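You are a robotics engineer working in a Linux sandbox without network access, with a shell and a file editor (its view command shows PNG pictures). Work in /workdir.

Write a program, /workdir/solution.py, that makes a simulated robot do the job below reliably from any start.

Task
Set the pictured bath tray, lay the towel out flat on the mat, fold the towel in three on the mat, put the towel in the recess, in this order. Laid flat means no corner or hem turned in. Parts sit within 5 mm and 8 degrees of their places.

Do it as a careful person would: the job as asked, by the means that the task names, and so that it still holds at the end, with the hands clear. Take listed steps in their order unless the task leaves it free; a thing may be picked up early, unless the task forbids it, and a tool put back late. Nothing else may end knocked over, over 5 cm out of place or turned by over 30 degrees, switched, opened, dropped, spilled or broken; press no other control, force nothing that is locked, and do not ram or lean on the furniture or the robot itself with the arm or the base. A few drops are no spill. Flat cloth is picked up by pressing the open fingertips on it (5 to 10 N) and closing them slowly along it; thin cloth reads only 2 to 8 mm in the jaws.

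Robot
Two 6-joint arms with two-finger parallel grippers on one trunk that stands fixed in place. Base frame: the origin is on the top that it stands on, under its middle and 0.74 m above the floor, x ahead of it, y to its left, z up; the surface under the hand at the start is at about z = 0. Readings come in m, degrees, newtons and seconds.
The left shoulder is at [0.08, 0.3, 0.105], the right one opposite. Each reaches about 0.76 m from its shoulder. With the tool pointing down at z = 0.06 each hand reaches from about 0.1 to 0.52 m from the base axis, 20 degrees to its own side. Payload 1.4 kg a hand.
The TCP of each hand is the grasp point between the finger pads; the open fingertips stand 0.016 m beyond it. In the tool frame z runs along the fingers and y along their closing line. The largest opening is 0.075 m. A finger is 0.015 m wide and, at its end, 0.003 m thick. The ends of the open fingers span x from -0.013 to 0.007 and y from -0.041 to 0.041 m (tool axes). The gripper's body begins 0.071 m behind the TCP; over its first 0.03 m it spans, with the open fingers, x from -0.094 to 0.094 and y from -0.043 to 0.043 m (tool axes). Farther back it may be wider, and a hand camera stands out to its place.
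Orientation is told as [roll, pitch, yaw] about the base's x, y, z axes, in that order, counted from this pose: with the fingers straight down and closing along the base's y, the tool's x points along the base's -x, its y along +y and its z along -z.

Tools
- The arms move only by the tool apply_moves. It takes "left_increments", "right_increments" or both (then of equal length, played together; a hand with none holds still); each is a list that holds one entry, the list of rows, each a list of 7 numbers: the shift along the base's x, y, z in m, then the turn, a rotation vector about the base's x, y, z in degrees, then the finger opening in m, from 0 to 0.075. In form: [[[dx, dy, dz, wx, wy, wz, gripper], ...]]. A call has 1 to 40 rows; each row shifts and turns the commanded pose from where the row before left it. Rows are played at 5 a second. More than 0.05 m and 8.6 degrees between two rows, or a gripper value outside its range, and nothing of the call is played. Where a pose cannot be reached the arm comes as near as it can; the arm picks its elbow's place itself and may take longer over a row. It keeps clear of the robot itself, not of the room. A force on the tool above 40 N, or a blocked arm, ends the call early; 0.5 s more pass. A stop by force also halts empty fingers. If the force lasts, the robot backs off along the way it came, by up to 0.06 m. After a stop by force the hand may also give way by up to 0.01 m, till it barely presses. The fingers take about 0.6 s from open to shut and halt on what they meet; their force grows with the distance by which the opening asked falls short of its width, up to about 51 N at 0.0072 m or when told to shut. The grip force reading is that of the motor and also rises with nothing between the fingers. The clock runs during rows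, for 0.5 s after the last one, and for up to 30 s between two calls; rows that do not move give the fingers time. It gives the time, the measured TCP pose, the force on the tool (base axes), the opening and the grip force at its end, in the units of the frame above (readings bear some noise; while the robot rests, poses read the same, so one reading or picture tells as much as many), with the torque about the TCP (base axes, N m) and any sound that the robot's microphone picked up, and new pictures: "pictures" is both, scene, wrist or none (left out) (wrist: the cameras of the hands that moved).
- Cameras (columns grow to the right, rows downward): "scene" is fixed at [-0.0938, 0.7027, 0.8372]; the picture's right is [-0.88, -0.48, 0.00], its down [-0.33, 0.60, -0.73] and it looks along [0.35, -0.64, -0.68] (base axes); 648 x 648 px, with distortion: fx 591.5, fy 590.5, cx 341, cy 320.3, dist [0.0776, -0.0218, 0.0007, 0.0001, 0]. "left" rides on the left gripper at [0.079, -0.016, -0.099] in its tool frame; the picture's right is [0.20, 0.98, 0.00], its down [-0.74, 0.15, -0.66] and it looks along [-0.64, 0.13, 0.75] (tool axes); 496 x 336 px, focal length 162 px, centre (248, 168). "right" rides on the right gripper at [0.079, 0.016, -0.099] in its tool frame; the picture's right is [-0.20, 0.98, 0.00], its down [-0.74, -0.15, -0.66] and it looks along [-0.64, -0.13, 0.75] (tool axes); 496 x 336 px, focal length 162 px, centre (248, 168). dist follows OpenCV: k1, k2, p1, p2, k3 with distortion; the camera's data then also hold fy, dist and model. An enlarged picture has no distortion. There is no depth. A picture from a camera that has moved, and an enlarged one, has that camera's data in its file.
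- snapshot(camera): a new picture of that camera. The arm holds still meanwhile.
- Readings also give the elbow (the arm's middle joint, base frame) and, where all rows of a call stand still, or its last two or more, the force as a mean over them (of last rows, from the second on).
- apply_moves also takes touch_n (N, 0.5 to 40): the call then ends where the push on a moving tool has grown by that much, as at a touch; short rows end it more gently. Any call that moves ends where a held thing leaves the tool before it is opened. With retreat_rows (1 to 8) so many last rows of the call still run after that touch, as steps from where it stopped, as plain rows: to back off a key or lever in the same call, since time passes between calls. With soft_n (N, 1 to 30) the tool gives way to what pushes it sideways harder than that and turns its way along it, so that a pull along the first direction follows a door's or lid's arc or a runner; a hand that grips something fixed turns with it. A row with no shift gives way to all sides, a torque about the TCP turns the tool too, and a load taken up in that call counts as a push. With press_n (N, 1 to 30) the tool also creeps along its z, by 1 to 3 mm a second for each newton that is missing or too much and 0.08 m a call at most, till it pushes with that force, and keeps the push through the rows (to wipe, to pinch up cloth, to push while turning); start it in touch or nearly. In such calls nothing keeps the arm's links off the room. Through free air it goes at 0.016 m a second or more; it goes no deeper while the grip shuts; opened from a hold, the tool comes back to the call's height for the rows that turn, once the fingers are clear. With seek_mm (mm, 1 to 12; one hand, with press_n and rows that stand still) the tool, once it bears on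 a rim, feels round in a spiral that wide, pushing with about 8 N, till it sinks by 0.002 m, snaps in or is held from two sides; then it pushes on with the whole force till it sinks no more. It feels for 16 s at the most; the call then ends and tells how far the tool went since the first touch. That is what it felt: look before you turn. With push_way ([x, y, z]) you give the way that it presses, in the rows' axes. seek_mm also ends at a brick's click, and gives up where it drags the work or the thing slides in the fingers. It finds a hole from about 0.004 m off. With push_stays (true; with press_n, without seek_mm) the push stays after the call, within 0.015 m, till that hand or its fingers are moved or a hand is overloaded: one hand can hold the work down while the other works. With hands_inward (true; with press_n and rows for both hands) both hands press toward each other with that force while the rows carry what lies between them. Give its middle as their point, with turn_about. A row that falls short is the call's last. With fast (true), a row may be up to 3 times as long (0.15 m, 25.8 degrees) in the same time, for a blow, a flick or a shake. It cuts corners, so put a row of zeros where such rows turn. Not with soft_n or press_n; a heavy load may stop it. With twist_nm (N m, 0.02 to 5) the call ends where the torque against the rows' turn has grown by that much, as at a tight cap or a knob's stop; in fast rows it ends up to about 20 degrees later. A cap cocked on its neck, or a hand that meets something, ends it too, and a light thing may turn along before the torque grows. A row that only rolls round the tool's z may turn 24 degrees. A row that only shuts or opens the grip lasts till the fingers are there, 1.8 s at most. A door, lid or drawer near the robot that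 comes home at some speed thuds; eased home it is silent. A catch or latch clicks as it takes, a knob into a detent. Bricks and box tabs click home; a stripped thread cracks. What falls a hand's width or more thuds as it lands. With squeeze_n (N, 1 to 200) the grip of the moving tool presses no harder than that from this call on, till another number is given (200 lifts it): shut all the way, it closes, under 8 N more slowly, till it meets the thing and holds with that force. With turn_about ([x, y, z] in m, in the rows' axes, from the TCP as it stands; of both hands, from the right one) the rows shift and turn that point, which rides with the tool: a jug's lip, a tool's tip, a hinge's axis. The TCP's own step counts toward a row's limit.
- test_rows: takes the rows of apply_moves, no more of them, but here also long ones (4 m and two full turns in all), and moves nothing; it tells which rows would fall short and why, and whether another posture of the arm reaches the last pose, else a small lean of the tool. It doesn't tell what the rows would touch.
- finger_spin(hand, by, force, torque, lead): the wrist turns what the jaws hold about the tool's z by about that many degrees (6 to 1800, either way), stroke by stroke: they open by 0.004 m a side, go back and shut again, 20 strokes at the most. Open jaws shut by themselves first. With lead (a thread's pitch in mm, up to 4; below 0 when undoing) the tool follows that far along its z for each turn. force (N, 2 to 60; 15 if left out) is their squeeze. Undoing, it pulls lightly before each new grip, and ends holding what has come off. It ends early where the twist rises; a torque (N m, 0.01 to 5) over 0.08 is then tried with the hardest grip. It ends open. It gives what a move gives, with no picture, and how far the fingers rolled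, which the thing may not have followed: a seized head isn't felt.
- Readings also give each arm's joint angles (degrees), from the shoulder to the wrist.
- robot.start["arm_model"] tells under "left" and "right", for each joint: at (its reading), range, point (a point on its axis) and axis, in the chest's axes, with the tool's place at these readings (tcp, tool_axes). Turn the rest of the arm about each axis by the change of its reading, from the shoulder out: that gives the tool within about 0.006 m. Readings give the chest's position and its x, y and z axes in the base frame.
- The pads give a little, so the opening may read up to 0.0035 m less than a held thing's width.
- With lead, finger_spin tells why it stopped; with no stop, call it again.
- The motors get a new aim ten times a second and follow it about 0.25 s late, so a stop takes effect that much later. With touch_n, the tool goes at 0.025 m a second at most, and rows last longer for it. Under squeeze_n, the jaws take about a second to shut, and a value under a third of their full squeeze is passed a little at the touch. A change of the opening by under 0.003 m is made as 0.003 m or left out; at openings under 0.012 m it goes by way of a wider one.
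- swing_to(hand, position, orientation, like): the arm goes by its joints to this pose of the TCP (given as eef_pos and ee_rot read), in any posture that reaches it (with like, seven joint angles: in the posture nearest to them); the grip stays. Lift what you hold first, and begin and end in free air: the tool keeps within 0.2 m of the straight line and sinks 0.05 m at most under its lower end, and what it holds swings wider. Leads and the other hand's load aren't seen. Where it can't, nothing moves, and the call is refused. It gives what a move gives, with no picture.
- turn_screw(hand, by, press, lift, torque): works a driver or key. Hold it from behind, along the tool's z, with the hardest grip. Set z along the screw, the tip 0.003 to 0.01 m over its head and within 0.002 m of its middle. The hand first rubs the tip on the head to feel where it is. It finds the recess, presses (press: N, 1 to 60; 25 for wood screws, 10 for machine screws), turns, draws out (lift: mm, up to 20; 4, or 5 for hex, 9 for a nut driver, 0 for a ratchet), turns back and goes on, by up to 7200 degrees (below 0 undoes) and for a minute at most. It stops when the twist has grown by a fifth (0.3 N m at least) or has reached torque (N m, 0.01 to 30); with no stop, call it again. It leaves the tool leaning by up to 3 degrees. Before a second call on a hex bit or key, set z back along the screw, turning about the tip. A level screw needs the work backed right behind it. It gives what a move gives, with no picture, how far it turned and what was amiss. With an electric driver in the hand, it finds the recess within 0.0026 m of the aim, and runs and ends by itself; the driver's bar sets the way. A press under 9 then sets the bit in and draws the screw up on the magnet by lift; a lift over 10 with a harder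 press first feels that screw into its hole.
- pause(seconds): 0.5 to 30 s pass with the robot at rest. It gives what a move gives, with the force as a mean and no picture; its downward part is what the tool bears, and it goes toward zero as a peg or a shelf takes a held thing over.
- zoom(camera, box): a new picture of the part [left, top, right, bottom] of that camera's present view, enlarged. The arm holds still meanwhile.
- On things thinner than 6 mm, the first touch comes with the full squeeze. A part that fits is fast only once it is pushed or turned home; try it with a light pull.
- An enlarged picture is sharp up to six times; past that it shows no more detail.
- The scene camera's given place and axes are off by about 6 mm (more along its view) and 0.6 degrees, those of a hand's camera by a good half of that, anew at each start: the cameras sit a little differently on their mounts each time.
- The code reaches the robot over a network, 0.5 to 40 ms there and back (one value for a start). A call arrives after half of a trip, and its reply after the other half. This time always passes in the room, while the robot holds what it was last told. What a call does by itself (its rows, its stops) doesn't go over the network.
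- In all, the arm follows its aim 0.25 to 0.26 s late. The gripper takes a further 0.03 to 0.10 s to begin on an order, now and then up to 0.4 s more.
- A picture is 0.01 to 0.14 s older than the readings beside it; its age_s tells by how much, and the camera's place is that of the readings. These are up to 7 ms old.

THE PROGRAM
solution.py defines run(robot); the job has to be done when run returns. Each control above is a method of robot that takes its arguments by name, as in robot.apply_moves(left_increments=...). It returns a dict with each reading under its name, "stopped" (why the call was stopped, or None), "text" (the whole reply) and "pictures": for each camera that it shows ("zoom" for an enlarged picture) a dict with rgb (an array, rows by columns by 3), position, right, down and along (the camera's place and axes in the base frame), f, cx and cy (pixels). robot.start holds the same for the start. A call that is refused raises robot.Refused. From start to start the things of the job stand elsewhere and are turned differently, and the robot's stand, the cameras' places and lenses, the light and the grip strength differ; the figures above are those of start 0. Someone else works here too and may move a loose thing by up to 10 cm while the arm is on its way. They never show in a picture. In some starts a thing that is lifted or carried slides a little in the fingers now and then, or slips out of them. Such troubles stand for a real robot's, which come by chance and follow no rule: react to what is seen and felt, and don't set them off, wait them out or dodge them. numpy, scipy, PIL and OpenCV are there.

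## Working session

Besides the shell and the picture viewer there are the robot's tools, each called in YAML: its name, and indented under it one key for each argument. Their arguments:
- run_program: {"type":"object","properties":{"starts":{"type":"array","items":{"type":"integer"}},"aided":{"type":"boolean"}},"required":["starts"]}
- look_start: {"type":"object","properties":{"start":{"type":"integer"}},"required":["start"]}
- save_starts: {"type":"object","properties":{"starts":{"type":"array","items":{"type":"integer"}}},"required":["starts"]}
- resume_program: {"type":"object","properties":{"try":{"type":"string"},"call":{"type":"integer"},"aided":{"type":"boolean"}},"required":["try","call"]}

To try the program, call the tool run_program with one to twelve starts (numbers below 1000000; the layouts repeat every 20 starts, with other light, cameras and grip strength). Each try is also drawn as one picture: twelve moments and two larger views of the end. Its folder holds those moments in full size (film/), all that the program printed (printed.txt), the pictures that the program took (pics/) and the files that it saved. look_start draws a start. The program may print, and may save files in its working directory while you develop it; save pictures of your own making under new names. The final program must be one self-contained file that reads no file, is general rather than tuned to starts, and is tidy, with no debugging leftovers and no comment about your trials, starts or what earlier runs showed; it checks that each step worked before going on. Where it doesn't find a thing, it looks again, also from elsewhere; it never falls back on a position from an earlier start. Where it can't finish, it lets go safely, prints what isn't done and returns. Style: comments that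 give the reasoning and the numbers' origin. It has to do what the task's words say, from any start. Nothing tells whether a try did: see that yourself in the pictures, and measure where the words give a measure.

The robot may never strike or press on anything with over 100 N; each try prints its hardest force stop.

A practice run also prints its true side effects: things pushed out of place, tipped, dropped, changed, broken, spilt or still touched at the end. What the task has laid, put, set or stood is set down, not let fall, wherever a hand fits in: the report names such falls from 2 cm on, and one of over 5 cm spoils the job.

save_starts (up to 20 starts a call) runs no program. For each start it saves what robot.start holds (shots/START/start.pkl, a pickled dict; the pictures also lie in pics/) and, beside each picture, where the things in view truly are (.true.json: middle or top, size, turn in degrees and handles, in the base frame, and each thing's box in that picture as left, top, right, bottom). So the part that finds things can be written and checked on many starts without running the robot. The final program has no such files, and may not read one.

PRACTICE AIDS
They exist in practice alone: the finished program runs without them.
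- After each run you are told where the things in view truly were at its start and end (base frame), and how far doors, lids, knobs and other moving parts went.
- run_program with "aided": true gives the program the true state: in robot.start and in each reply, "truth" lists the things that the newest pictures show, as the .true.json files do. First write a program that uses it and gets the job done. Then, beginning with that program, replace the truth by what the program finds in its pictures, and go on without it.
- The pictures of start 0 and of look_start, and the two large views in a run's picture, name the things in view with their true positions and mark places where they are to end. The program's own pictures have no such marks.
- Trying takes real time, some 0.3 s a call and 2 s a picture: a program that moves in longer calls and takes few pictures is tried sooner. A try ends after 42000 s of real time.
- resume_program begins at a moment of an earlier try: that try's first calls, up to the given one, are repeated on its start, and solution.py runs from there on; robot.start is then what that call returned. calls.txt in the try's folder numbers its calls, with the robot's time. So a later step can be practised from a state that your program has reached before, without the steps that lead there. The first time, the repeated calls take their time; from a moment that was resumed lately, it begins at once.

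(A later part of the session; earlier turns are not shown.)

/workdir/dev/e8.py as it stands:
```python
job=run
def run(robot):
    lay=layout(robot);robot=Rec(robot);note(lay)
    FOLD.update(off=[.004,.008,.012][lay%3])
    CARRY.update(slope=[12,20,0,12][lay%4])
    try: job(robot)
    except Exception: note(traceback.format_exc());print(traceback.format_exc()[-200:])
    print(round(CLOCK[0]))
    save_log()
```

```bash
cd /workdir; for s in 0 1 2 3 4 5 6 7 8 9 10 11; do echo "== $s"; awk '/TRAY DONE/{exit} {print}' runs/012_start$s/notes.txt | grep "CHECK" | head -9 | cut -c1-135 | sed 's/CHECK //; s/\[\([0-9]*\) [0-9]*s\]/\1/; s/  */ /g'; done
```

```text
== 0
91 mouthwash 1.21 [0.72 0.73] [-2.4 -1.1 -0.2] err(2,-0,-0) tilt 0/0 [0.49, -0.306, 0.052]
121 lotion 1.36 [0.85 0.84] [-1. -0.3 0.8] err(1,-0,1) tilt 1/0 [0.428, -0.307, 0.052]
153 bath oil 1.28 [0.76 0.77] [-0.9 0.8 0.1] err(1,-0,0) tilt 1/0 [0.366, -0.306, 0.052]
180 tub 0.92 [0.64 0.64] [-0.8 1. 1.5] err(-1,-0,1) tilt 0/0 [0.297, -0.306, 0.05]
206 lid 1.97 [1. 1.] [ 0.7 -0.1 -0.2] err(0,-0,-0) tilt 0/0 [0.297, -0.306, 0.087]
239 dish 1.67 [0.84 0.78] [0.7 1.1 3.2] err(1,2,2) tilt 1/0 yaw -1 [0.22, -0.308, 0.026]
438 soap 1.84 [0.98 0.92] [ 2.2 -0.6 6.6] err(0,-1,-2) tilt 1/0 yaw -0 [0.223, -0.305, 0.039]
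589 soap 1.85 [0.63 0.92] [ 0.8 4.2 10.8] err(-0,-2,-1) tilt 11/8 yaw -0 [0.222, -0.302, 0.042]
665 soap 1.7 [0.81 0.91] [ 1.3 -1.5 4.5] err(0,-3,-4) tilt 0/0 yaw -1 [0.222, -0.304, 0.039]
== 1
48 mouthwash 1.2 [0.85 0.85] [0.1 0.4 1.6] err(1,0,2) tilt 0/0 [0.442, -0.258, 0.052]
80 lotion 1.17 [0.85 0.85] [-1.2 0.5 0.6] err(1,-0,1) tilt 1/0 [0.378, -0.256, 0.052]
109 bath oil 1.25 [0.82 0.82] [-1. -1. 0.4] err(1,0,0) tilt 1/0 [0.316, -0.258, 0.052]
140 tub 1.03 [0.78 0.78] [-0.5 0.7 1.7] err(1,1,2) tilt 1/0 [0.246, -0.257, 0.05]
166 lid 1.97 [1. 1.] [ 0.2 -0. 0.2] err(1,0,0) tilt 0/0 [0.246, -0.257, 0.087]
216 dish 1.6 [0.85 0.78] [ 2.5 -0.7 -2.6] err(0,-0,-4) tilt 2/0 yaw -0 [0.172, -0.257, 0.026]
375 soap 1.82 [0.9 0.89] [ 1.5 -0.6 5.7] err(1,2,-3) tilt 0/0 yaw -0 [0.173, -0.26, 0.039]
405 soap 1.76 [0.84 0.89] [1. 0.8 4.5] err(1,3,-4) tilt 0/0 yaw -0 [0.173, -0.259, 0.039]
436 soap 1.87 [0.69 0.91] [-0.9 -6.2 10. ] err(1,2,-2) tilt 11/8 yaw -0 [0.171, -0.263, 0.042]
== 2
46 mouthwash 1.37 [0.83 0.83] [-2.5 -0.6 0.8] err(2,1,1) tilt 1/0 [0.491, -0.306, 0.052]
84 lotion 1.27 [0.85 0.84] [-0.2 -0.1 1.4] err(1,-0,1) tilt 1/0 [0.429, -0.307, 0.052]
116 bath oil 1.3 [0.8 0.79] [-0.4 1.1 0.7] err(2,0,1) tilt 1/0 [0.366, -0.306, 0.052]
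143 tub 1.02 [0.73 0.73] [0.4 0.2 2.2] err(-1,0,2) tilt 0/0 [0.298, -0.307, 0.05]
182 lid 1.97 [1. 1.] [ 1.5 -0.5 0.1] err(1,-0,0) tilt 0/0 [0.298, -0.307, 0.087]
253 dish 0.59 [0.28 0.37] [ 2.5 0.9 -5.6] err(-19,-40,-3) tilt 4/0 yaw 13 [0.014, -0.618, 0.009]
289 dish 1.74 [0.91 0.93] [-0.7 1.4 2.9] err(1,0,-1) tilt 1/5 yaw 0 [0.219, -0.306, 0.029]
318 soap 1.71 [0.8 0.91] [-0.3 -0.7 4.3] err(0,-4,-4) tilt 0/0 yaw -1 [0.219, -0.303, 0.039]
382 soap 1.84 [0.91 0.92] [ 1.4 -0.4 5.3] err(1,-2,-3) tilt 0/0 yaw -1 [0.22, -0.304, 0.039]
== 3
107 mouthwash 1.26 [0.78 0.75] [-2.1 -4.3 0.9] err(3,0,1) tilt 0/0 [0.49, -0.306, 0.052]
143 lotion 1.15 [0.87 0.86] [-1.5 0.2 1.7] err(2,-0,2) tilt 2/0 [0.428, -0.306, 0.052]
171 bath oil 1.25 [0.79 0.77] [-0.4 0.6 0.5] err(1,0,0) tilt 1/0 [0.366, -0.306, 0.052]
198 tub 0.98 [0.68 0.69] [-0.3 1.5 1.8] err(1,1,2) tilt 0/0 [0.296, -0.306, 0.05]
224 lid 1.97 [1. 1.] [-0.1 -0.3 0. ] err(1,0,0) tilt 0/0 [0.296, -0.306, 0.087]
278 dish 1.43 [0.72 0.78] [-0.5 -0.2 -1.6] err(1,-2,-3) tilt 0/0 yaw -0 [0.219, -0.306, 0.026]
307 soap 1.82 [0.91 0.79] [-0.7 1. 5.3] err(1,2,-3) tilt 0/0 yaw -1 [0.218, -0.309, 0.039]
== 4
54 mouthwash 1.21 [0.75 0.79] [-2.1 -0.7 0.5] err(2,-0,1) tilt 2/0 [0.492, -0.306, 0.052]
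83 lotion 1.15 [0.86 0.86] [-0.6 0.1 1.3] err(1,-0,1) tilt 2/0 [0.429, -0.307, 0.052]
118 bath oil 1.22 [0.77 0.79] [-0.3 0.9 0.3] err(2,-0,0) tilt 1/0 [0.366, -0.306, 0.052]
150 tub 0.89 [0.65 0.48] [ 0.3 -1.5 2.2] err(0,-0,2) tilt 0/0 [0.297, -0.308, 0.05]
178 lid 1.97 [1. 1.] [-0.5 -0.2 -1. ] err(-1,-0,-1) tilt 0/0 [0.297, -0.308, 0.087]
206 dish 1.65 [0.46 0.84] [2. 8. 5.5] err(1,-1,0) tilt 7/6 yaw -1 [0.221, -0.299, 0.03]
268 dish 1.77 [0.93 0.92] [ 0.1 -1. 1.6] err(0,1,-2) tilt 0/5 yaw 1 [0.22, -0.309, 0.029]
300 soap 1.73 [0.83 0.92] [ 0.1 -0.8 4. ] err(0,-4,-5) tilt 2/0 yaw 1 [0.22, -0.305, 0.039]
== 5
51 mouthwash 1.31 [0.79 0.78] [-2.7 -1.3 0.5] err(3,0,1) tilt 0/0 [0.49, -0.306, 0.052]
163 lotion 1.34 [0.84 0.85] [ 0.8 -0.8 1.8] err(2,-0,2) tilt 1/0 [0.428, -0.308, 0.052]
192 bath oil 1.31 [0.79 0.79] [0.3 0.2 0.7] err(1,-1,1) tilt 1/0 [0.367, -0.306, 0.052]
222 tub 1.04 [0.74 0.76] [0.5 1.1 1.1] err(2,-0,1) tilt 0/0 [0.296, -0.306, 0.05]
252 lid 1.97 [1. 1.] [-1. -0.3 0. ] err(1,-0,0) tilt 0/0 [0.296, -0.306, 0.087]
374 dish 1.4 [0.74 0.87] [ -1. 5.5 -10. ] err(0,5,-11) tilt 4/0 yaw 0 [0.219, -0.307, 0.026]
607 dish 1.41 [0.65 0.77] [-1.7 -0.3 1.5] err(1,-24,-7) tilt 8/0 yaw 2 [0.22, -0.296, 0.033]
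770 dish 1.54 [0.51 0.78] [-1.3 -1.5 4.7] err(2,-22,-4) tilt 16/0 yaw -1 [0.22, -0.301, 0.033]
835 dish 1.52 [0.57 0.78] [-2.4 -1. 3.2] err(1,-22,-5) tilt 15/0 yaw -2 [0.22, -0.3, 0.033]
== 6
69 mouthwash 1.24 [0.73 0.78] [-2.4 -2.3 0.6] err(1,-0,1) tilt 0/0 [0.492, -0.306, 0.052]
146 lotion 1.38 [0.92 0.93] [-1.2 0. 1. ] err(1,0,1) tilt 2/0 [0.428, -0.308, 0.052]
173 bath oil 1.27 [0.76 0.77] [-1.1 0.5 -0.1] err(0,0,-0) tilt 1/0 [0.366, -0.307, 0.052]
205 tub 0.89 [0.68 0.68] [-1.4 -1.3 1.9] err(-0,-0,2) tilt 0/0 [0.296, -0.308, 0.05]
230 lid 1.97 [1. 1.] [ 0.7 -0.3 -0.2] err(0,-0,-0) tilt 0/0 [0.296, -0.308, 0.087]
404 dish 1.7 [0.65 0.83] [-0.3 1.4 3.2] err(-0,-5,-2) tilt 16/6 yaw -2 [0.22, -0.303, 0.03]
470 dish 1.57 [0.9 0.79] [ 1.2 2.5 -8. ] err(1,-4,-13) tilt 2/6 yaw -0 [0.22, -0.301, 0.03]
== 7
112 mouthwash 1.23 [0.85 0.86] [-3.3 -1.6 0.3] err(2,0,0) tilt 0/0 [0.491, -0.306, 0.052]
137 lotion 1.27 [0.87 0.88] [-1.4 0.1 0.8] err(-0,-0,1) tilt 1/0 [0.429, -0.306, 0.052]
168 bath oil 1.28 [0.84 0.83] [ 0.1 -0.4 0.9] err(1,-1,1) tilt 0/0 [0.366, -0.307, 0.052]
197 tub 0.92 [0.72 0.76] [-1.2 0. 1.3] err(0,0,1) tilt 1/0 [0.296, -0.307, 0.05]
229 lid 1.97 [1. 1.] [-0. -0.1 0.3] err(1,0,0) tilt 0/0 [0.296, -0.307, 0.087]
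256 dish 1.65 [0.51 0.82] [-0.4 3.3 -8.2] err(1,7,-9) tilt 13/0 yaw 0 [0.219, -0.308, 0.026]
== 8
96 mouthwash 1.15 [0.85 0.83] [-1.9 -1.4 1.2] err(2,0,1) tilt 0/0 [0.491, -0.306, 0.052]
125 lotion 1.13 [0.86 0.85] [ 0.3 -0.6 1.3] err(0,0,1) tilt 1/0 [0.43, -0.308, 0.052]
151 bath oil 1.18 [0.79 0.81] [-0.8 0.6 0.5] err(1,-0,0) tilt 1/0 [0.366, -0.306, 0.052]
178 tub 0.98 [0.67 0.61] [-1.6 0.8 1.4] err(-0,-0,1) tilt 1/0 [0.296, -0.306, 0.05]
205 lid 1.74 [0.8 0.83] [-4.5 -0.9 -0.1] err(3,-1,-4) tilt 0/30 [0.288, -0.306, 0.091]
285 dish 1.38 [0.59 0.82] [-2.5 -1.2 1.2] err(1,12,-7) tilt 18/0 yaw 1 [0.217, -0.317, 0.033]
316 dish 1.59 [0.35 0.75] [ 1. -1.9 1.2] err(2,7,-4) tilt 15/6 yaw -3 [0.219, -0.313, 0.03]
347 dish 1.64 [0.88 0.9 ] [-0.8 3.5 -8. ] err(1,10,-13) tilt 5/6 yaw 0 [0.219, -0.313, 0.03]
513 dish 1.65 [0.57 0.78] [0.1 7.8 2.8] err(-0,-7,-3) tilt 16/6 yaw -1 [0.222, -0.294, 0.03]
== 9
76 mouthwash 0.25 [0.24 0.36] [-2.1 3.3 -0.1] err(11,-2,-2) tilt 2/16 [0.481, -0.206, 0.054]
156 mouthwash 1.14 [0.78 0.7 ] [-1.5 -0.7 0.6] err(1,-0,1) tilt 1/0 [0.49, -0.207, 0.052]
185 lotion 1.29 [0.85 0.87] [-0.6 0.6 0.6] err(1,1,1) tilt 1/0 [0.428, -0.207, 0.052]
211 bath oil 1.29 [0.84 0.69] [-1.9 0.1 -0.3] err(0,0,-0) tilt 2/0 [0.366, -0.207, 0.052]
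241 tub 1.15 [0.82 0.83] [1.3 0.4 1.8] err(1,0,2) tilt 1/0 [0.298, -0.207, 0.05]
268 lid 1.97 [1. 0.98] [ 0.8 -0.4 -0.4] err(1,0,-0) tilt 0/0 [0.298, -0.207, 0.087]
313 dish 1.62 [0.84 0.75] [-1.2 -1.4 -0.7] err(-0,-2,-2) tilt 1/0 yaw -1 [0.219, -0.206, 0.026]
358 soap 1.84 [0.66 0.9 ] [4.1 5. 6.1] err(1,5,-3) tilt 10/0 yaw -1 [0.222, -0.206, 0.039]
395 soap 1.93 [0.98 0.99] [1.2 0.7 7.2] err(1,1,-1) tilt 1/0 yaw 0 [0.219, -0.208, 0.039]
== 10
92 mouthwash 1.17 [0.73 0.76] [-3. -1.6 0.1] err(1,-0,0) tilt 0/0 [0.491, -0.306, 0.052]
121 lotion 1.27 [0.83 0.82] [-1. -0.3 0.3] err(1,-0,0) tilt 1/0 [0.428, -0.307, 0.052]
149 bath oil 1.28 [0.8 0.79] [0.1 0.3 0.4] err(2,-0,0) tilt 1/0 [0.366, -0.306, 0.052]
184 tub 0.94 [0.67 0.67] [-1.5 0.5 1.5] err(-0,0,1) tilt 0/0 [0.296, -0.307, 0.05]
209 lid 1.97 [1. 1.] [-0.2 -0.5 -0.3] err(0,-0,-0) tilt 0/0 [0.296, -0.307, 0.087]
293 dish 1.73 [0.95 0.95] [-1.1 -1. 1.9] err(0,-1,-2) tilt 1/7 yaw -0 [0.22, -0.307, 0.029]
324 soap 1.84 [0.9 0.76] [-0. -0.7 5.7] err(1,1,-3) tilt 1/0 yaw 0 [0.218, -0.31, 0.039]
== 11
89 mouthwash 1.17 [0.79 0.79] [-3. -2.5 1.2] err(2,-0,1) tilt 0/0 [0.49, -0.306, 0.052]
117 lotion 1.07 [0.9 0.9] [-2.5 0.1 1.2] err(1,-0,1) tilt 2/0 [0.428, -0.307, 0.052]
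146 bath oil 1.3 [0.85 0.8 ] [0.5 0.5 0.6] err(1,-0,1) tilt 0/0 [0.366, -0.306, 0.052]
173 tub 0.92 [0.73 0.74] [-1. 0.4 1.3] err(0,0,1) tilt 1/0 [0.296, -0.307, 0.05]
197 lid 1.97 [1. 1.] [-0.1 -0.1 -0.2] err(0,0,-0) tilt 0/0 [0.296, -0.307, 0.087]
```

```bash
cd /workdir; wc -l src/*.py dev/rec.py dev/e8.py; cat src/a_geometry.py src/b_vision.py
```

```text
   325 src/a_geometry.py
   496 src/b_vision.py
   392 src/c_motion.py
   209 src/d_things.py
   399 src/e_tray.py
   663 src/f_towel.py
    54 src/g_main.py
    49 dev/rec.py
     9 dev/e8.py
  2596 total
import collections
import contextlib
import copy
import functools
import itertools
import math
import re

import cv2
import numpy as np
from scipy import ndimage
from scipy.spatial.distance import cdist
from scipy.spatial.transform import Rotation

# Lengths are in metres and angles in radians unless a name or comment says degrees.
# A pose is a 4x4 matrix in the base frame.
DEG = math.pi / 180
UP = np.array([0.0, 0.0, 1.0])
FULL_OPEN = 0.075
AJAR = 0.014  # nearly shut fingers hide least from the camera; below 0.012 they move slowly
TIP = 0.016  # the fingertips stand this far beyond the TCP


class Trouble(Exception):
    """A step could not be done; the text says which."""


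def excused():
    """For steps of a recovery, which has to go on whether or not they work."""
    return contextlib.suppress(Trouble)


# ---------------------------------------------------------------- geometry

def rot(vector):
    return cv2.Rodrigues(np.asarray(vector, float))[0]


def rotvec(matrix):
    return Rotation.from_matrix(matrix).as_rotvec()


def pose(place, axes=None):
    result = np.eye(4)
    result[:3, 3] = place
    if axes is not None:
        result[:3, :3] = axes
    return result


def flat_pose(x, y, yaw, z=0.0):
    return pose([x, y, z], rot(yaw * UP))


def apply(frame, points):
    return np.asarray(points, float) @ frame[:3, :3].T + frame[:3, 3]


def inverse(frame):
    return pose(-frame[:3, :3].T @ frame[:3, 3], frame[:3, :3].T)


def nudged(frame, step):
    """The pose shifted by step[:3] and turned about its own origin by step[3:] (base axes)."""
    return pose(frame[:3, 3] + step[:3], rot(step[3:]) @ frame[:3, :3])


def shifted(frame, shift):
    return pose(frame[:3, 3] + shift, frame[:3, :3])


def between(start, end, share):
    turn = rotvec(end[:3, :3] @ start[:3, :3].T)
    return nudged(start, share * np.r_[end[:3, 3] - start[:3, 3], turn])


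def norm(vector):
    return float(np.linalg.norm(vector))


def unit(vector):
    return np.asarray(vector, float) / max(norm(vector), 1e-12)


def heading(vector):
    return math.atan2(vector[1], vector[0])


def level(angle):
    return np.array([math.cos(angle), math.sin(angle), 0.0])


def wrap(angle, period=2 * math.pi):
    return (angle + period / 2) % period - period / 2


def tool_axes(yaw, tilt=0.0, toward=None):
    """Fingers down, turned by yaw, then leant by tilt so that they point toward a heading."""
    toward = yaw if toward is None else toward
    return rot(tilt * level(toward - 90 * DEG)) @ rot(yaw * UP) @ np.diag([-1.0, 1.0, -1.0])


def box_corners(xs, ys, zs):
    return np.array(list(itertools.product(xs, ys, zs)), float)


def solid_distance(gaps):
    """Signed distance to a solid from the gaps to its pairs of faces (last axis)."""
    return np.linalg.norm(np.maximum(gaps, 0), axis=-1) + np.minimum(gaps.max(axis=-1), 0)


def hand_solids(width):
    """Convex parts of the hand in the tool frame: two wedge fingers and the body.

    Tip and body sizes are from the robot's description, the wedges from its pictures."""
    wedge = np.vstack([box_corners((-0.008, 0.007), (0, 0.003), (TIP,)),
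                       box_corners((-0.085, 0.007), (0, 0.022), (-0.062, -0.075))])
    fingers = [(wedge + [0, width / 2, 0]) * [1, side, 1] for side in (-1, 1)]
    return fingers + [box_corners((-0.09, -0.003), (-0.043, 0.043), (-0.064, -0.1))]


# Points about 1 cm apart on these solids: on a finger whose inner face is y = 0, and on the body.
FINGER_SKIN = np.array([(x, y, TIP - 0.078 * share) for share in np.linspace(0, 1, 9)
                        for x in np.linspace(-0.008 - 0.077 * share, 0.007, 2 + round(7 * share))
                        for y in (0, 0.003 + 0.019 * share)])
BODY_SKIN = box_corners(np.linspace(-0.09, -0.003, 7), np.linspace(-0.043, 0.043, 7), (-0.064, -0.095))


def as_balls(points):
    return np.column_stack([points, np.zeros(len(points))])


def ball_gaps(balls, others):
    return cdist(balls[:, :3], others[:, :3]) - others[:, 3] - balls[:, 3:]


# ---------------------------------------------------------------- the arm

class Arm:
    """One arm: base yaw, three pitches, wrist yaw and roll.

    Joint vectors are motor angles. `error` holds what the calibration has learnt of how the
    real arm differs from them, so `hand` and `solve` deal in true poses."""

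    # With these motor angles the upper arm stands upright and the tool points along +x.
    STRAIGHT = np.radians([0, 0, 90, 0, 90, 0])
    AXES = np.array([[0, 0, 1], [0, 1, 0], [0, 1, 0], [0, 1, 0], [0, 0, 1], [1, 0, 0]], float)
    # One sigma of the unknowns: joint zeros (the description's 2 to 6 degrees), sag per N m
    # of four joints, the camera's seat (shift, turn) and the arm's foot (shift, lean).
    ERROR_SIGMA = np.r_[[2.5 * DEG] * 6, np.radians([0.3, 0.3, 1.0, 1.0]),
                        [0.0035] * 3, [0.4 * DEG] * 3, [0.0015] * 3, [0.2 * DEG] * 2]

    def __init__(self, name, start):
        self.name = name
        model = start["arm_model"][name]
        self.used = [i for i, axis in enumerate(model["axis"]) if any(axis)]
        self.limits = np.radians(model["range"])[self.used]
        frame, points, axes = pose(start["chest position"]), [], []
        for i, angle in zip(self.used, self.STRAIGHT):
            axis, point = unit(model["axis"][i]), np.array(model["point"][i])
            points.append(apply(frame, point))
            axes.append(frame[:3, :3] @ axis)
            turn = rot(axis * (angle - model["at"][i] * DEG))
            frame = frame @ pose(point - turn @ point, turn)
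        self.signs = np.sign(np.sum(np.array(axes) * self.AXES, axis=1))
        points[4] = points[5] = np.array([points[4][0], points[0][1], points[5][2]])  # where both axes cross
        self.foot = points[0]
        self.base = np.array([[*self.foot[:2], z, 0.052] for z in (0.03, 0.1)])  # as balls
        self.links = np.diff(points + [apply(frame, model["tcp"])], axis=0) * [1, 0, 1]
        self.error = np.zeros(len(self.ERROR_SIGMA))
        self.margin = 0.0  # extra room from the robot's own parts, once its guard has stopped the arm
        # Friction stops each joint about this far short of its command.
        self.lag = np.radians([0.33, 0.8, 0.9, 0.45, 0.4, 0.7])
        self.read(start)
        self.command = self.q.copy()
        self.grip = min(self.width, FULL_OPEN)
        self.mount = inverse(self.chain(self.q)[0]) @ camera_pose(start["pictures"][name])

    def read(self, reply):
        axes = Rotation.from_euler("xyz", reply[self.name + "_ee_rot"], degrees=True).as_matrix()
        self.read_pose(pose(reply[self.name + "_eef_pos"], axes @ tool_axes(0)),
                       np.radians(reply[self.name + "_joint angles"])[self.used])
        self.width = reply[self.name + "_gripper_width"]

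    def read_pose(self, tool, rough):
        """Poses are read ten times finer than the joints, so the angles are taken from them."""
        fine = self.unchain(tool)
        self.q = fine if fine is not None and np.abs(fine - rough).max() < 2 * DEG else rough

    def chain(self, q):
        """Tool pose, joint points and joint axes of a perfect arm."""
        axes, place, points, hinges = np.eye(3), self.foot, [], []
        for axis, link, sign, angle in zip(self.AXES, self.links, self.signs, q - self.STRAIGHT):
            points.append(place)
            hinges.append(sign * axes @ axis)
            axes = axes @ rot(axis * sign * angle)
            place = place + axes @ link
        tool = axes @ np.array([[0, 0, 1.0], [0, 1, 0], [-1, 0, 0]])
        return pose(place, tool), np.array(points), np.array(hinges)

    def unchain(self, tool):
        """The inverse of `chain` with the elbow up, or None."""
        wrist = apply(tool, [self.links[5][2], 0, -self.links[5][0]]) - self.foot
        swing = heading(wrist)
        along, across, up = rot(-swing * UP) @ tool[:3, 2]
        pitch, yaw = math.atan2(-up, along), math.asin(np.clip(across, -1, 1))
        r = math.hypot(*wrist[:2]) - self.links[0][0] - self.links[3][0] * math.cos(pitch)
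        z = wrist[2] - self.links[0][2] + self.links[3][0] * math.sin(pitch)
        upper, fore = norm(self.links[1]), norm(self.links[2])
        cosine = (r * r + z * z - upper * upper - fore * fore) / (2 * upper * fore)
        if abs(cosine) > 1:
            return None
        bend = math.acos(cosine)
        shoulder = math.atan2(r, z) - math.atan2(fore * math.sin(bend), upper + fore * cosine)
        elbow = bend - math.atan2(self.links[2][0], self.links[2][2])
        closing = (rot(swing * UP) @ rot([0, pitch, 0]) @ rot(yaw * UP)).T @ tool[:3, 1]
        angles = [swing, shoulder, elbow, wrap(pitch - shoulder - elbow), yaw,
                  math.atan2(closing[2], closing[1])]
        return self.STRAIGHT + self.signs * angles

    def load(self, q):
        """Rough gravity torque (N m) on the three pitches and the wrist yaw; sag grows with it."""
        _, shoulder, elbow, wrist, yaw, _ = (q - self.STRAIGHT) * self.signs
        pitch = shoulder + elbow + wrist
        hand = 1.5 * math.cos(pitch) * math.cos(yaw)
        fore = hand + 5.0 * math.cos(shoulder + elbow - 0.24)
        return np.array([fore + 8.3 * math.sin(shoulder), fore, hand,
                         -self.signs[4] * math.sin(pitch) * math.sin(yaw)])

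    def slip(self, q):
        """True joint angles less the motors' angles."""
        return self.error[:6] + np.r_[0, self.error[6:10] * self.load(q), 0]

    def stand(self):
        """Shift and lean of the whole arm about its foot."""
        lean = rot(np.r_[self.error[19:21], 0])
        return pose(self.foot + self.error[16:19] - lean @ self.foot, lean)

    def hand(self, q=None):
        q = self.q if q is None else q
        return self.stand() @ self.chain(q + self.slip(q))[0]

    def camera(self, q=None):
        return self.hand(q) @ nudged(self.mount, self.error[10:16])

    def camera_slopes(self, q):
        """How the camera shifts and turns with each entry of `error`."""
        tool, points, hinges = self.chain(q + self.slip(q))
        eye = apply(tool, self.mount[:3, 3])
        joints = np.vstack([np.cross(hinges, eye - points).T, hinges.T])
        lean = np.vstack([np.cross(np.eye(3)[:2], eye - self.foot).T, np.eye(3)[:, :2]])
        return np.hstack([joints, joints[:, 1:5] * self.load(q), np.kron(np.eye(2), tool[:3, :3]),
                          np.eye(6)[:, :3], lean])

    def solve(self, tool, margin=2.5 * DEG):
        """Motor angles that put the real hand at this pose, or None."""
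        true = self.unchain(inverse(self.stand()) @ tool)
        if true is None:
            return None
        q = true - self.slip(true - self.slip(true))
        # A nearly straight elbow (14 degrees) makes the joints race, so it counts as a limit.
        inside = (q > self.limits[:, 0] + margin).all() and (q < self.limits[:, 1] - margin).all()
        return q if inside and q[2] > 28 * DEG else None

    def bearing(self, place):
        return heading(np.asarray(place[:2]) - self.foot[:2])

    def links_as_balls(self, q):
        """Balls (x, y, z, radius) round the camera with its stalk, the motors and the links."""
        tool, joints, hinges = self.chain(q + self.slip(q))
        eye = self.mount[:3, 3]
        local = [[*(eye + [0.003, 0, -0.004]), 0.019], [*(eye * [0.65, 1, 1.08]), 0.012],
                 [*(eye * [0.3, 1, 1.08]), 0.012], [-0.044, 0, -0.125, 0.04]]
        balls = [[*apply(tool, ball[:3]), ball[3]] for ball in local]
        balls += [[*joints[4], 0.04], [*(joints[4] + 0.06 * self.signs[4] * hinges[4]), 0.037]]
        for a, b in zip(joints[1:3], joints[2:4]):
            balls += [[*(a + share * (b - a)), 0.048] for share in (0.25, 0.5, 0.75, 1)]
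        return np.array(balls)

    def own_gap(self, q):
        """How far the hand is from being stopped at its own foot or upper arm.

        The robot's guard keeps 20 mm from the balls round the foot, and 3 mm from those of the arm."""
        links = self.links_as_balls(q)
        hand = np.vstack([as_balls(apply(self.hand(q), np.vstack([BODY_SKIN, FINGER_SKIN]))), links[:6]])
        return min(ball_gaps(hand, self.base).min() - 0.02, ball_gaps(hand, links[6:10]).min() - 0.003) - self.margin

    def bulk(self, q):
        """The whole arm as a few balls."""
        hand = apply(self.hand(q), [[-0.005, 0, -0.01], [-0.045, 0, -0.075]])
        return np.vstack([np.column_stack([hand, [0.045, 0.068]]), self.links_as_balls(q)])

    def aims(self, path):
        """Commands for a path of postures: each joint is sent past its aim by its friction's lag."""
        place, commands = self.q, [self.command]
        for q in path:
            moves = abs(q - place) > 0.06 * DEG
            commands.append(np.where(moves, q + self.lag * np.sign(q - place), commands[-1]))
            place = np.where(moves, q, place)
        return commands

    def anchor(self, before, commands):
        """Infer the standing command from where the joints came to rest, as it cannot be read.

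        A joint that was last sent one way lags on that side; without known commands (after
        a stop or a press) its own movement tells the side."""
        if commands is None:
            side = np.where(abs(self.q - before) > 0.15 * DEG, np.sign(self.q - before), 0)
        else:
            side = np.zeros(6)
            for step in np.diff(commands, axis=0):
                side = np.where(step != 0, np.sign(step), side)
        self.command = self.q + np.where(side != 0, side * self.lag, np.clip(self.command - before, -self.lag, self.lag))

    def rows(self, commands, grips):
        tools = [self.chain(q)[0] for q in commands]
        return [[*(b[:3, 3] - a[:3, 3]), *(rotvec(b[:3, :3] @ a[:3, :3].T) / DEG), grip]
                for a, b, grip in zip(tools, tools[1:], grips)]


def camera_pose(picture):
    u, _, v = np.linalg.svd(np.array([picture["right"], picture["down"], picture["along"]]).T)
    return pose(picture["position"], u @ v)


# ---------------------------------------------------------------- pictures

BALL = np.array([unit(way) for way in itertools.product((-1, 0, 1), repeat=3) if any(way)])


class View:
    """A picture with the pose of its camera and a mask of what the own hand hides."""

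    def __init__(self, picture, frame, casts=None):
        """`casts` collects the table's hue as this camera has shown it so far."""
        self.frame = frame
        self.rgb = np.asarray(picture["rgb"])
        self.size = np.array(self.rgb.shape[1::-1])
        self.focal = np.array([picture["f"], picture.get("fy", picture["f"])])
        self.centre = np.array([picture["cx"], picture["cy"]])
        self.dist = picture.get("dist")
        self.smooth = cv2.GaussianBlur(self.rgb.astype(np.float32), (0, 0), 0.7)
< truncated lines 354-540 >
...h(inner) > warmth(outer) + 0.13), 0


def wood_darkens(inner, outer):
    return warmth(inner) > 0.2, -1


def hollow_ends(inner, outer):
    return (warmth(inner) > 0.15) & (warmth(outer) > 0.15), 1


def mat_ends(inner, outer):
    return (inner[..., 0] < -0.12) & (outer[..., 0] > inner[..., 0] + 0.06), 0


@functools.cache
def material_ends(likeness):
    def kind(inner, outer):
        inside = likeness(inner)
        return 0.25 + 0.3 * inside + 0.45 * np.maximum(inside - likeness(outer), 0), 0
    return kind


def find_edges(view, pixels, normals, kinds, reach):
    """For each sample, the offset along its normal to the best edge within its reach (or NaN)."""
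    span = math.ceil(reach.max()) + 2
    steps = np.arange(-span, span + 0.1, 0.5)
    line = pixels[:, None] + steps[None, :, None] * normals[:, None]
    along = normals[:, None, ::-1] * [1, -1]
    colours = sum(view.sample(line + k * along) for k in (-1, 0, 1)) / 3
    steps = steps[4:-4]
    change, tints = colours[:, 5:-3] - colours[:, 3:-5], tint(colours, view.white)
    slope, fitting = np.linalg.norm(change, axis=2), np.zeros(change.shape[:2])
    for kind in set(kinds):
        rows = kinds == kind
        fitting[rows], sign = kind(tints[rows, :-8], tints[rows, 8:])
        if sign:
            slope[rows] = sign * change[rows].sum(axis=2) / math.sqrt(3)
    fitting *= (slope >= np.roll(slope, 1, axis=1)) & (slope >= np.roll(slope, -1, axis=1))
    fitting *= view.shows(line[:, 4:-4]) & (abs(steps) < reach[:, None])
    # Grain grows with the root of the brightness; beyond 3 times the grain, nearness counts more.
    strength = slope / np.sqrt(colours[:, 4:-4].mean(axis=2) + 10)
    score = np.minimum(strength, 2.4 + 0.2 * strength) * np.exp(-0.7 * (steps / reach[:, None]) ** 2) * fitting
    rows, best = np.arange(len(pixels)), np.clip(score.argmax(axis=1), 1, len(steps) - 2)
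    before, peak, after = slope[rows, best - 1], slope[rows, best], slope[rows, best + 1]
    offsets = steps[best] + 0.25 * (before - after) / np.minimum(before - 2 * peak + after, -1e-6)
    return np.where(score[rows, best] > 0.5, offsets, np.nan)


def slopes_of(function, x):
    value = function(x)
    return value, np.stack([(function(x + 1e-6 * e) - value) / 1e-6 for e in np.eye(len(x))], axis=-1)


def fit_edges(model, prior, start=None, doubt=1.0):
    """Fit unknowns x (mean zero, covariance `prior`) so that a model's edges lie on the pictures'.

    model(x) yields (view, pixels_of, normals, kinds, pixels per metre) for each picture.
    The search narrows round by round from `doubt` times the prior's spread. Returns x, its
    covariance and the number of samples in view and of those that found their edge."""
    x = np.zeros(len(prior)) if start is None else start.copy()
    pull, covariance, count, found = np.linalg.inv(prior), prior, 0, 0
    for share in (1.0, 0.6, 0.3, 0.1, 0.0):
        parts, count = [], 0
        for view, pixels_of, normals, kinds, scale in model(x):
            pixels, slopes = slopes_of(pixels_of, x)
            keep = view.shows(pixels) if len(pixels) else np.zeros(0, bool)
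            if not keep.any():
                continue
            slopes = np.einsum("ni,nij->nj", normals, slopes)[keep]
            # Edges are good to a quarter of a pixel and the models to a quarter of a millimetre.
            noise = np.hypot(0.25, 0.00025 * scale[keep])
            spread = doubt * share * np.sqrt(np.einsum("ni,ij,nj->n", slopes, prior, slopes))
            reach = np.minimum(2.5 * spread + 1 + 3.5 * noise, 30)
            offsets = find_edges(view, pixels[keep], normals[keep], kinds[keep], reach)
            good = np.isfinite(offsets)
            parts.append(np.column_stack([offsets, noise, reach, slopes])[good])
            count += keep.sum()
        data = np.vstack(parts) if parts else np.zeros((0, 3 + len(x)))
        offsets, noise, reach, slopes = data[:, 0], data[:, 1], data[:, 2], data[:, 3:]
        step = np.zeros(len(x))
        for tolerance in (1.0, 0.5, 0.3, 0.2, 0.15, 0.15):
            misses = offsets - slopes @ step
            # Neighbouring samples err together, so each counts as a ninth of a measurement.
            weights = 1 / (1 + (misses / np.maximum(noise, tolerance * reach)) ** 2) / (3 * noise) ** 2
            covariance = np.linalg.inv(pull + slopes.T @ (weights[:, None] * slopes))
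            step = covariance @ (slopes.T @ (weights * offsets) - pull @ x)
        x = x + step
        found = int(np.sum(abs(offsets - slopes @ step) < 2.5 * noise))
    return x, covariance, int(count), found


def outward(view, points, tangents):
    """Outward picture normals of an outline that runs anticlockwise seen from above."""
    along = view.project(points + 1e-4 * tangents) - view.project(points)
    along /= np.linalg.norm(along, axis=1, keepdims=True) + 1e-12
    return along[:, ::-1] * [-1, 1]


# ---------------------------------------------------------------- tray and mat

# The tray in its own frame: x along its length toward the mouthwash hole, y toward the recess.
# Outer sizes are the product's; the hollows were measured in enlarged pictures.
TRAY_HALF = np.array([0.175, 0.125])
TRAY_TOP = 0.024
ROW_Y = -0.072
HOLE_X = {"mouthwash": 0.1365, "lotion": 0.0743, "bath oil": 0.012, "tub": -0.0582}
POCKET_X, POCKET_HALF = -0.135, np.array([0.027, 0.0382])
RECESS_Y, RECESS_HALF, RECESS_FLOOR = 0.049, np.array([0.1667, 0.0677]), 0.006
WALL_X = 0.41  # the wall behind the tray
# The corners of the instruction card, which leans back behind the tray's far end.
CARD = np.vstack([box_corners((0.18, 0.29), (-0.16, 0.23), (0,)), box_corners((0.287,), (-0.16, 0.23), (0.275,))])
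MAT_HALF = 0.185


def rectangle(centre, half, z, step, trim):
    """Points and tangents along a rectangle, anticlockwise, leaving out its rounded corners."""
    corners = np.asarray(centre) + np.asarray(half) * [[-1, -1], [1, -1], [1, 1], [-1, 1]]
    rows = []
    for a, b in zip(corners, np.roll(corners, -1, axis=0)):
        way = unit(b - a)
        rows += [[*(a + s * way), z, *way, 0] for s in np.arange(trim, norm(b - a) - trim, step)]
    return np.array(rows)


def circle(centre, radius, z, count):
    turn = np.linspace(0, 2 * math.pi, count, endpoint=False)
    cos, sin = np.cos(turn), np.sin(turn)
    return np.column_stack([centre[0] + radius * cos, centre[1] + radius * sin, z + 0 * cos, -sin, cos, 0 * cos])


# The hollows have a 2 mm chamfer; its lower edge is the one that shows.
TRAY_RIM = rectangle((0, 0), TRAY_HALF, TRAY_TOP - 0.0004, 0.006, 0.008)
TRAY_HOLLOWS = np.vstack(
    [rectangle((0, RECESS_Y), RECESS_HALF, TRAY_TOP - 0.002, 0.006, 0.008),
     rectangle((POCKET_X, ROW_Y), POCKET_HALF, TRAY_TOP - 0.002, 0.004, 0.004)]
    + [circle((x, ROW_Y), 0.0216 if name == "tub" else 0.0163, TRAY_TOP - 0.002, 20)
       for name, x in HOLE_X.items()])
MAT_RIM = rectangle((0, 0), (MAT_HALF, MAT_HALF), 0.0, 0.006, 0.016)


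def inside_rectangle(points, place, half):
    """Distance inside (positive) a rectangle at place = (x, y, yaw)."""
    local = apply(inverse(flat_pose(*place)), points)
    return np.min(half - abs(local[..., :2]), axis=-1)


def card_clearance(points, tray):
    """Rough distance to the instruction card."""
    x, y, z = np.moveaxis(apply(inverse(tray), points), -1, 0)
    gaps = np.stack([0.93 * (0.18 + 0.39 * z - x), abs(y - 0.035) - 0.195, z - 0.275], axis=-1)
    return solid_distance(gaps)


class Survey:
    """A Kalman filter over both arms' errors and the places of tray and mat.

    Every hand picture that shows some of their edges improves it, and gets its own exact pose."""

    # What the arm model leaves unexplained in one picture, and how far the tray may creep.
    PICTURE_NOISE = np.r_[[0.0009] * 3, [0.17 * DEG] * 3, 0.0002, 0.0002, 0.03 * DEG, [1e-5] * 3]

    def __init__(self, arms, tray, mat):
        self.arms = arms
        self.places = np.r_[tray, mat]
        # The scene camera's 6 mm and 0.6 degrees make about 2 cm on the table.
        sigma = np.r_[Arm.ERROR_SIGMA, Arm.ERROR_SIGMA, [0.02, 0.02, 3 * DEG] * 2]
        self.covariance = np.diag(sigma ** 2)

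    @property
    def tray(self):
        return flat_pose(*self.places[:3])

    @property
    def mat(self):
        return flat_pose(*self.places[3:])

    def doubt_tray(self):
        """Forget how exactly the tray's place was known."""
        self.covariance[-6:-3, -6:-3] += np.diag([0.03, 0.03, 8 * DEG]) ** 2

    def locate(self, view, arm, q):
        """The camera's pose as fitted to tray and mat, and whether the fit is sound."""
        count = len(Arm.ERROR_SIGMA)
        slopes = np.zeros((12, len(self.covariance)))
        first = self.arms.index(arm) * count
        slopes[:6, first:first + count] = arm.camera_slopes(q)
        slopes[6:, -6:] = np.eye(6)
        prior = slopes @ self.covariance @ slopes.T + np.diag(self.PICTURE_NOISE ** 2)
        vague = np.sqrt(np.diag(prior)[[0, 1, 2, 6, 7, 9, 10]].max()) > 0.03 or self.spread(view, prior) > 5
        start = self.fit_areas(view, prior) if vague else None
        doubt = min(1.0, 3 / max(self.spread(view, prior), 1e-6)) if vague else 1.0
        x, covariance, seen, found = fit_edges(lambda x: [self.edges(view, x)], prior, start, doubt)
        pull = np.linalg.inv(prior)
        # 45 is far out for a chi-square of 12 degrees of freedom.
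        if found < 25 or found < 0.35 * seen or x @ pull @ x > 45:
            return view.frame, False
        gain = self.covariance @ slopes.T @ pull
        change = gain @ x
        self.covariance = self.covariance - gain @ (prior - covariance) @ gain.T
        for k, each in enumerate(self.arms):
            each.error = each.error + change[k * count:(k + 1) * count]
        # Hand back the pose as measured against the tray's filtered place.
        fitted = flat_pose(*(self.places[:3] + x[6:9]))
        self.places = self.places + change[-6:]
        return self.tray @ inverse(fitted) @ nudged(view.frame, x[:6]), True

    def spread(self, view, prior):
        """How far off the expected edges may be, in pixels of a whole picture."""
        _, pixels_of, normals, _, _ = self.edges(view, np.zeros(12))
        pixels, slopes = slopes_of(pixels_of, np.zeros(12))
        keep = view.shows(pixels) if len(pixels) else []
        slopes = np.einsum("ni,nij->nj", normals, slopes)[keep]
        if not len(slopes):
            return 0.0
        spreads = np.sqrt(np.einsum("ni,ij,nj->n", slopes, prior, slopes))
        return float(np.percentile(spreads, 80)) * min(1.0, 170 / view.focal[0])

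    def edges(self, view, x):
        seen = view.at(nudged(view.frame, x[:6]))
        tray, mat = flat_pose(*(self.places[:3] + x[6:9])), flat_pose(*(self.places[3:] + x[9:]))
        samples = np.vstack([TRAY_RIM, TRAY_HOLLOWS, MAT_RIM])
        on_mat = (np.arange(len(samples)) >= len(samples) - len(MAT_RIM))[:, None]
        points = np.where(on_mat, apply(mat, samples[:, :3]), apply(tray, samples[:, :3]))
        tangents = np.where(on_mat, samples[:, 3:] @ mat[:3, :3].T, samples[:, 3:] @ tray[:3, :3].T)
        sight = seen.eye - points
        facing = np.sum(np.cross(tangents, UP) * sight, axis=1) > 0
        kinds = np.where(on_mat[:, 0], mat_ends, hollow_ends)
        kinds[:len(TRAY_RIM)] = np.where(facing[:len(TRAY_RIM)], wood_darkens, wood_ends)
        # The tray hides the mat's rim behind it, and the card stands on a part of it.
        grazing = points + sight * (TRAY_TOP + 0.003) / np.maximum(sight[:, 2:], 1e-3)
        covered = inside_rectangle(grazing, self.places[:3] + x[6:9], TRAY_HALF) > -0.002
        covered |= card_clearance(points, tray) < 0.004
        keep = (seen.depth(points) > 0.02) & ~(on_mat[:, 0] & covered)
        local, on_mat = samples[keep, :3], on_mat[keep]

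        def pixels_of(x):
            placed = np.where(on_mat, apply(flat_pose(*(self.places[3:] + x[9:])), local),
                              apply(flat_pose(*(self.places[:3] + x[6:9])), local))
            return view.at(nudged(view.frame, x[:6])).project(placed)

        normals = outward(seen, points[keep], tangents[keep])
        return view, pixels_of, normals, kinds[keep], view.focal[0] / seen.depth(points[keep])

    def fit_areas(self, view, prior):
        """A first fit, from afar: lay the tray on the wooden pixels and the mat on the green ones."""
        pixels = np.stack(np.meshgrid(*[np.arange(3.0, n, 6) for n in view.size]), axis=-1).reshape(-1, 2)
        colours = view.tint(pixels)
        ground = view.on_plane(pixels, 0.0)
        keep = view.telling(pixels) & (like_towel(colours) < 0.5)
        keep &= np.linalg.norm(ground - view.eye, axis=1) < 0.8
        pixels, colours = pixels[keep], colours[keep]
        labels = np.r_[like_wood(colours), like_mat(colours)]
        x, pull = np.zeros(12), np.linalg.inv(prior)

        def depths(x):
            seen = view.at(nudged(view.frame, x[:6]))
            tray = [inside_rectangle(seen.on_plane(pixels, z), self.places[:3] + x[6:9], TRAY_HALF)
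                    for z in (0.0, TRAY_TOP)]
            mat = inside_rectangle(seen.on_plane(pixels, 0.0), self.places[3:] + x[9:], MAT_HALF)
            return np.r_[np.maximum(*tray), np.where(tray[1] > 0, np.minimum(mat, -tray[1]), mat)]

        for blur in (0.015, 0.015, 0.012, 0.01, 0.008, 0.006, 0.005, 0.004, 0.003, 0.003):
            depth, slopes = slopes_of(depths, x)
            share = 0.5 + 0.5 * np.tanh(depth / blur / 2)
            slopes = slopes * (share * (1 - share) / blur)[:, None]
            x = x + np.linalg.solve(pull + slopes.T @ slopes, slopes.T @ (labels - share) - pull @ x)
        return x


def find_rectangle(views, likeness, half, z):
    """(x, y, yaw) of the rectangle of this colour within reach, or None; hidden parts do no harm."""
    step = 0.005
    grid = table_grid((0.0, 0.7), (-0.75, 0.75), step)
    votes, voters = 0.0, 1e-6
    for view in views:
        pixels = view.project(grid + z * UP)
        voting = view.telling(pixels) & (view.depth(grid) > 0.02)
        votes, voters = votes + voting * likeness(view.tint(pixels)), voters + voting
    mask = np.minimum(2 * votes / voters, 1).astype(np.float32)
    reach = step * math.ceil((norm(half) + 0.04) / step)
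    patch = table_grid((-reach, reach + step / 2), (-reach, reach + step / 2), step)
    best = (0.4 * 4 * half[0] * half[1] / step ** 2, None)  # at least 40 % of it must show
    for yaw in np.radians(np.arange(-90, 90, 3) if half[0] != half[1] else np.arange(-45, 45, 3)):
        depth = inside_rectangle(patch, (0, 0, yaw), half)
        kernel = np.where(depth > 0, 1.0, -1.0 * (depth > -0.03)).astype(np.float32)
        score = cv2.filter2D(mask, -1, kernel, borderType=cv2.BORDER_CONSTANT)
        cell = np.unravel_index(score.argmax(), score.shape)
        if score[cell] > best[0]:
            best = (score[cell], np.r_[grid[cell][:2], yaw])
    return best[1]
```

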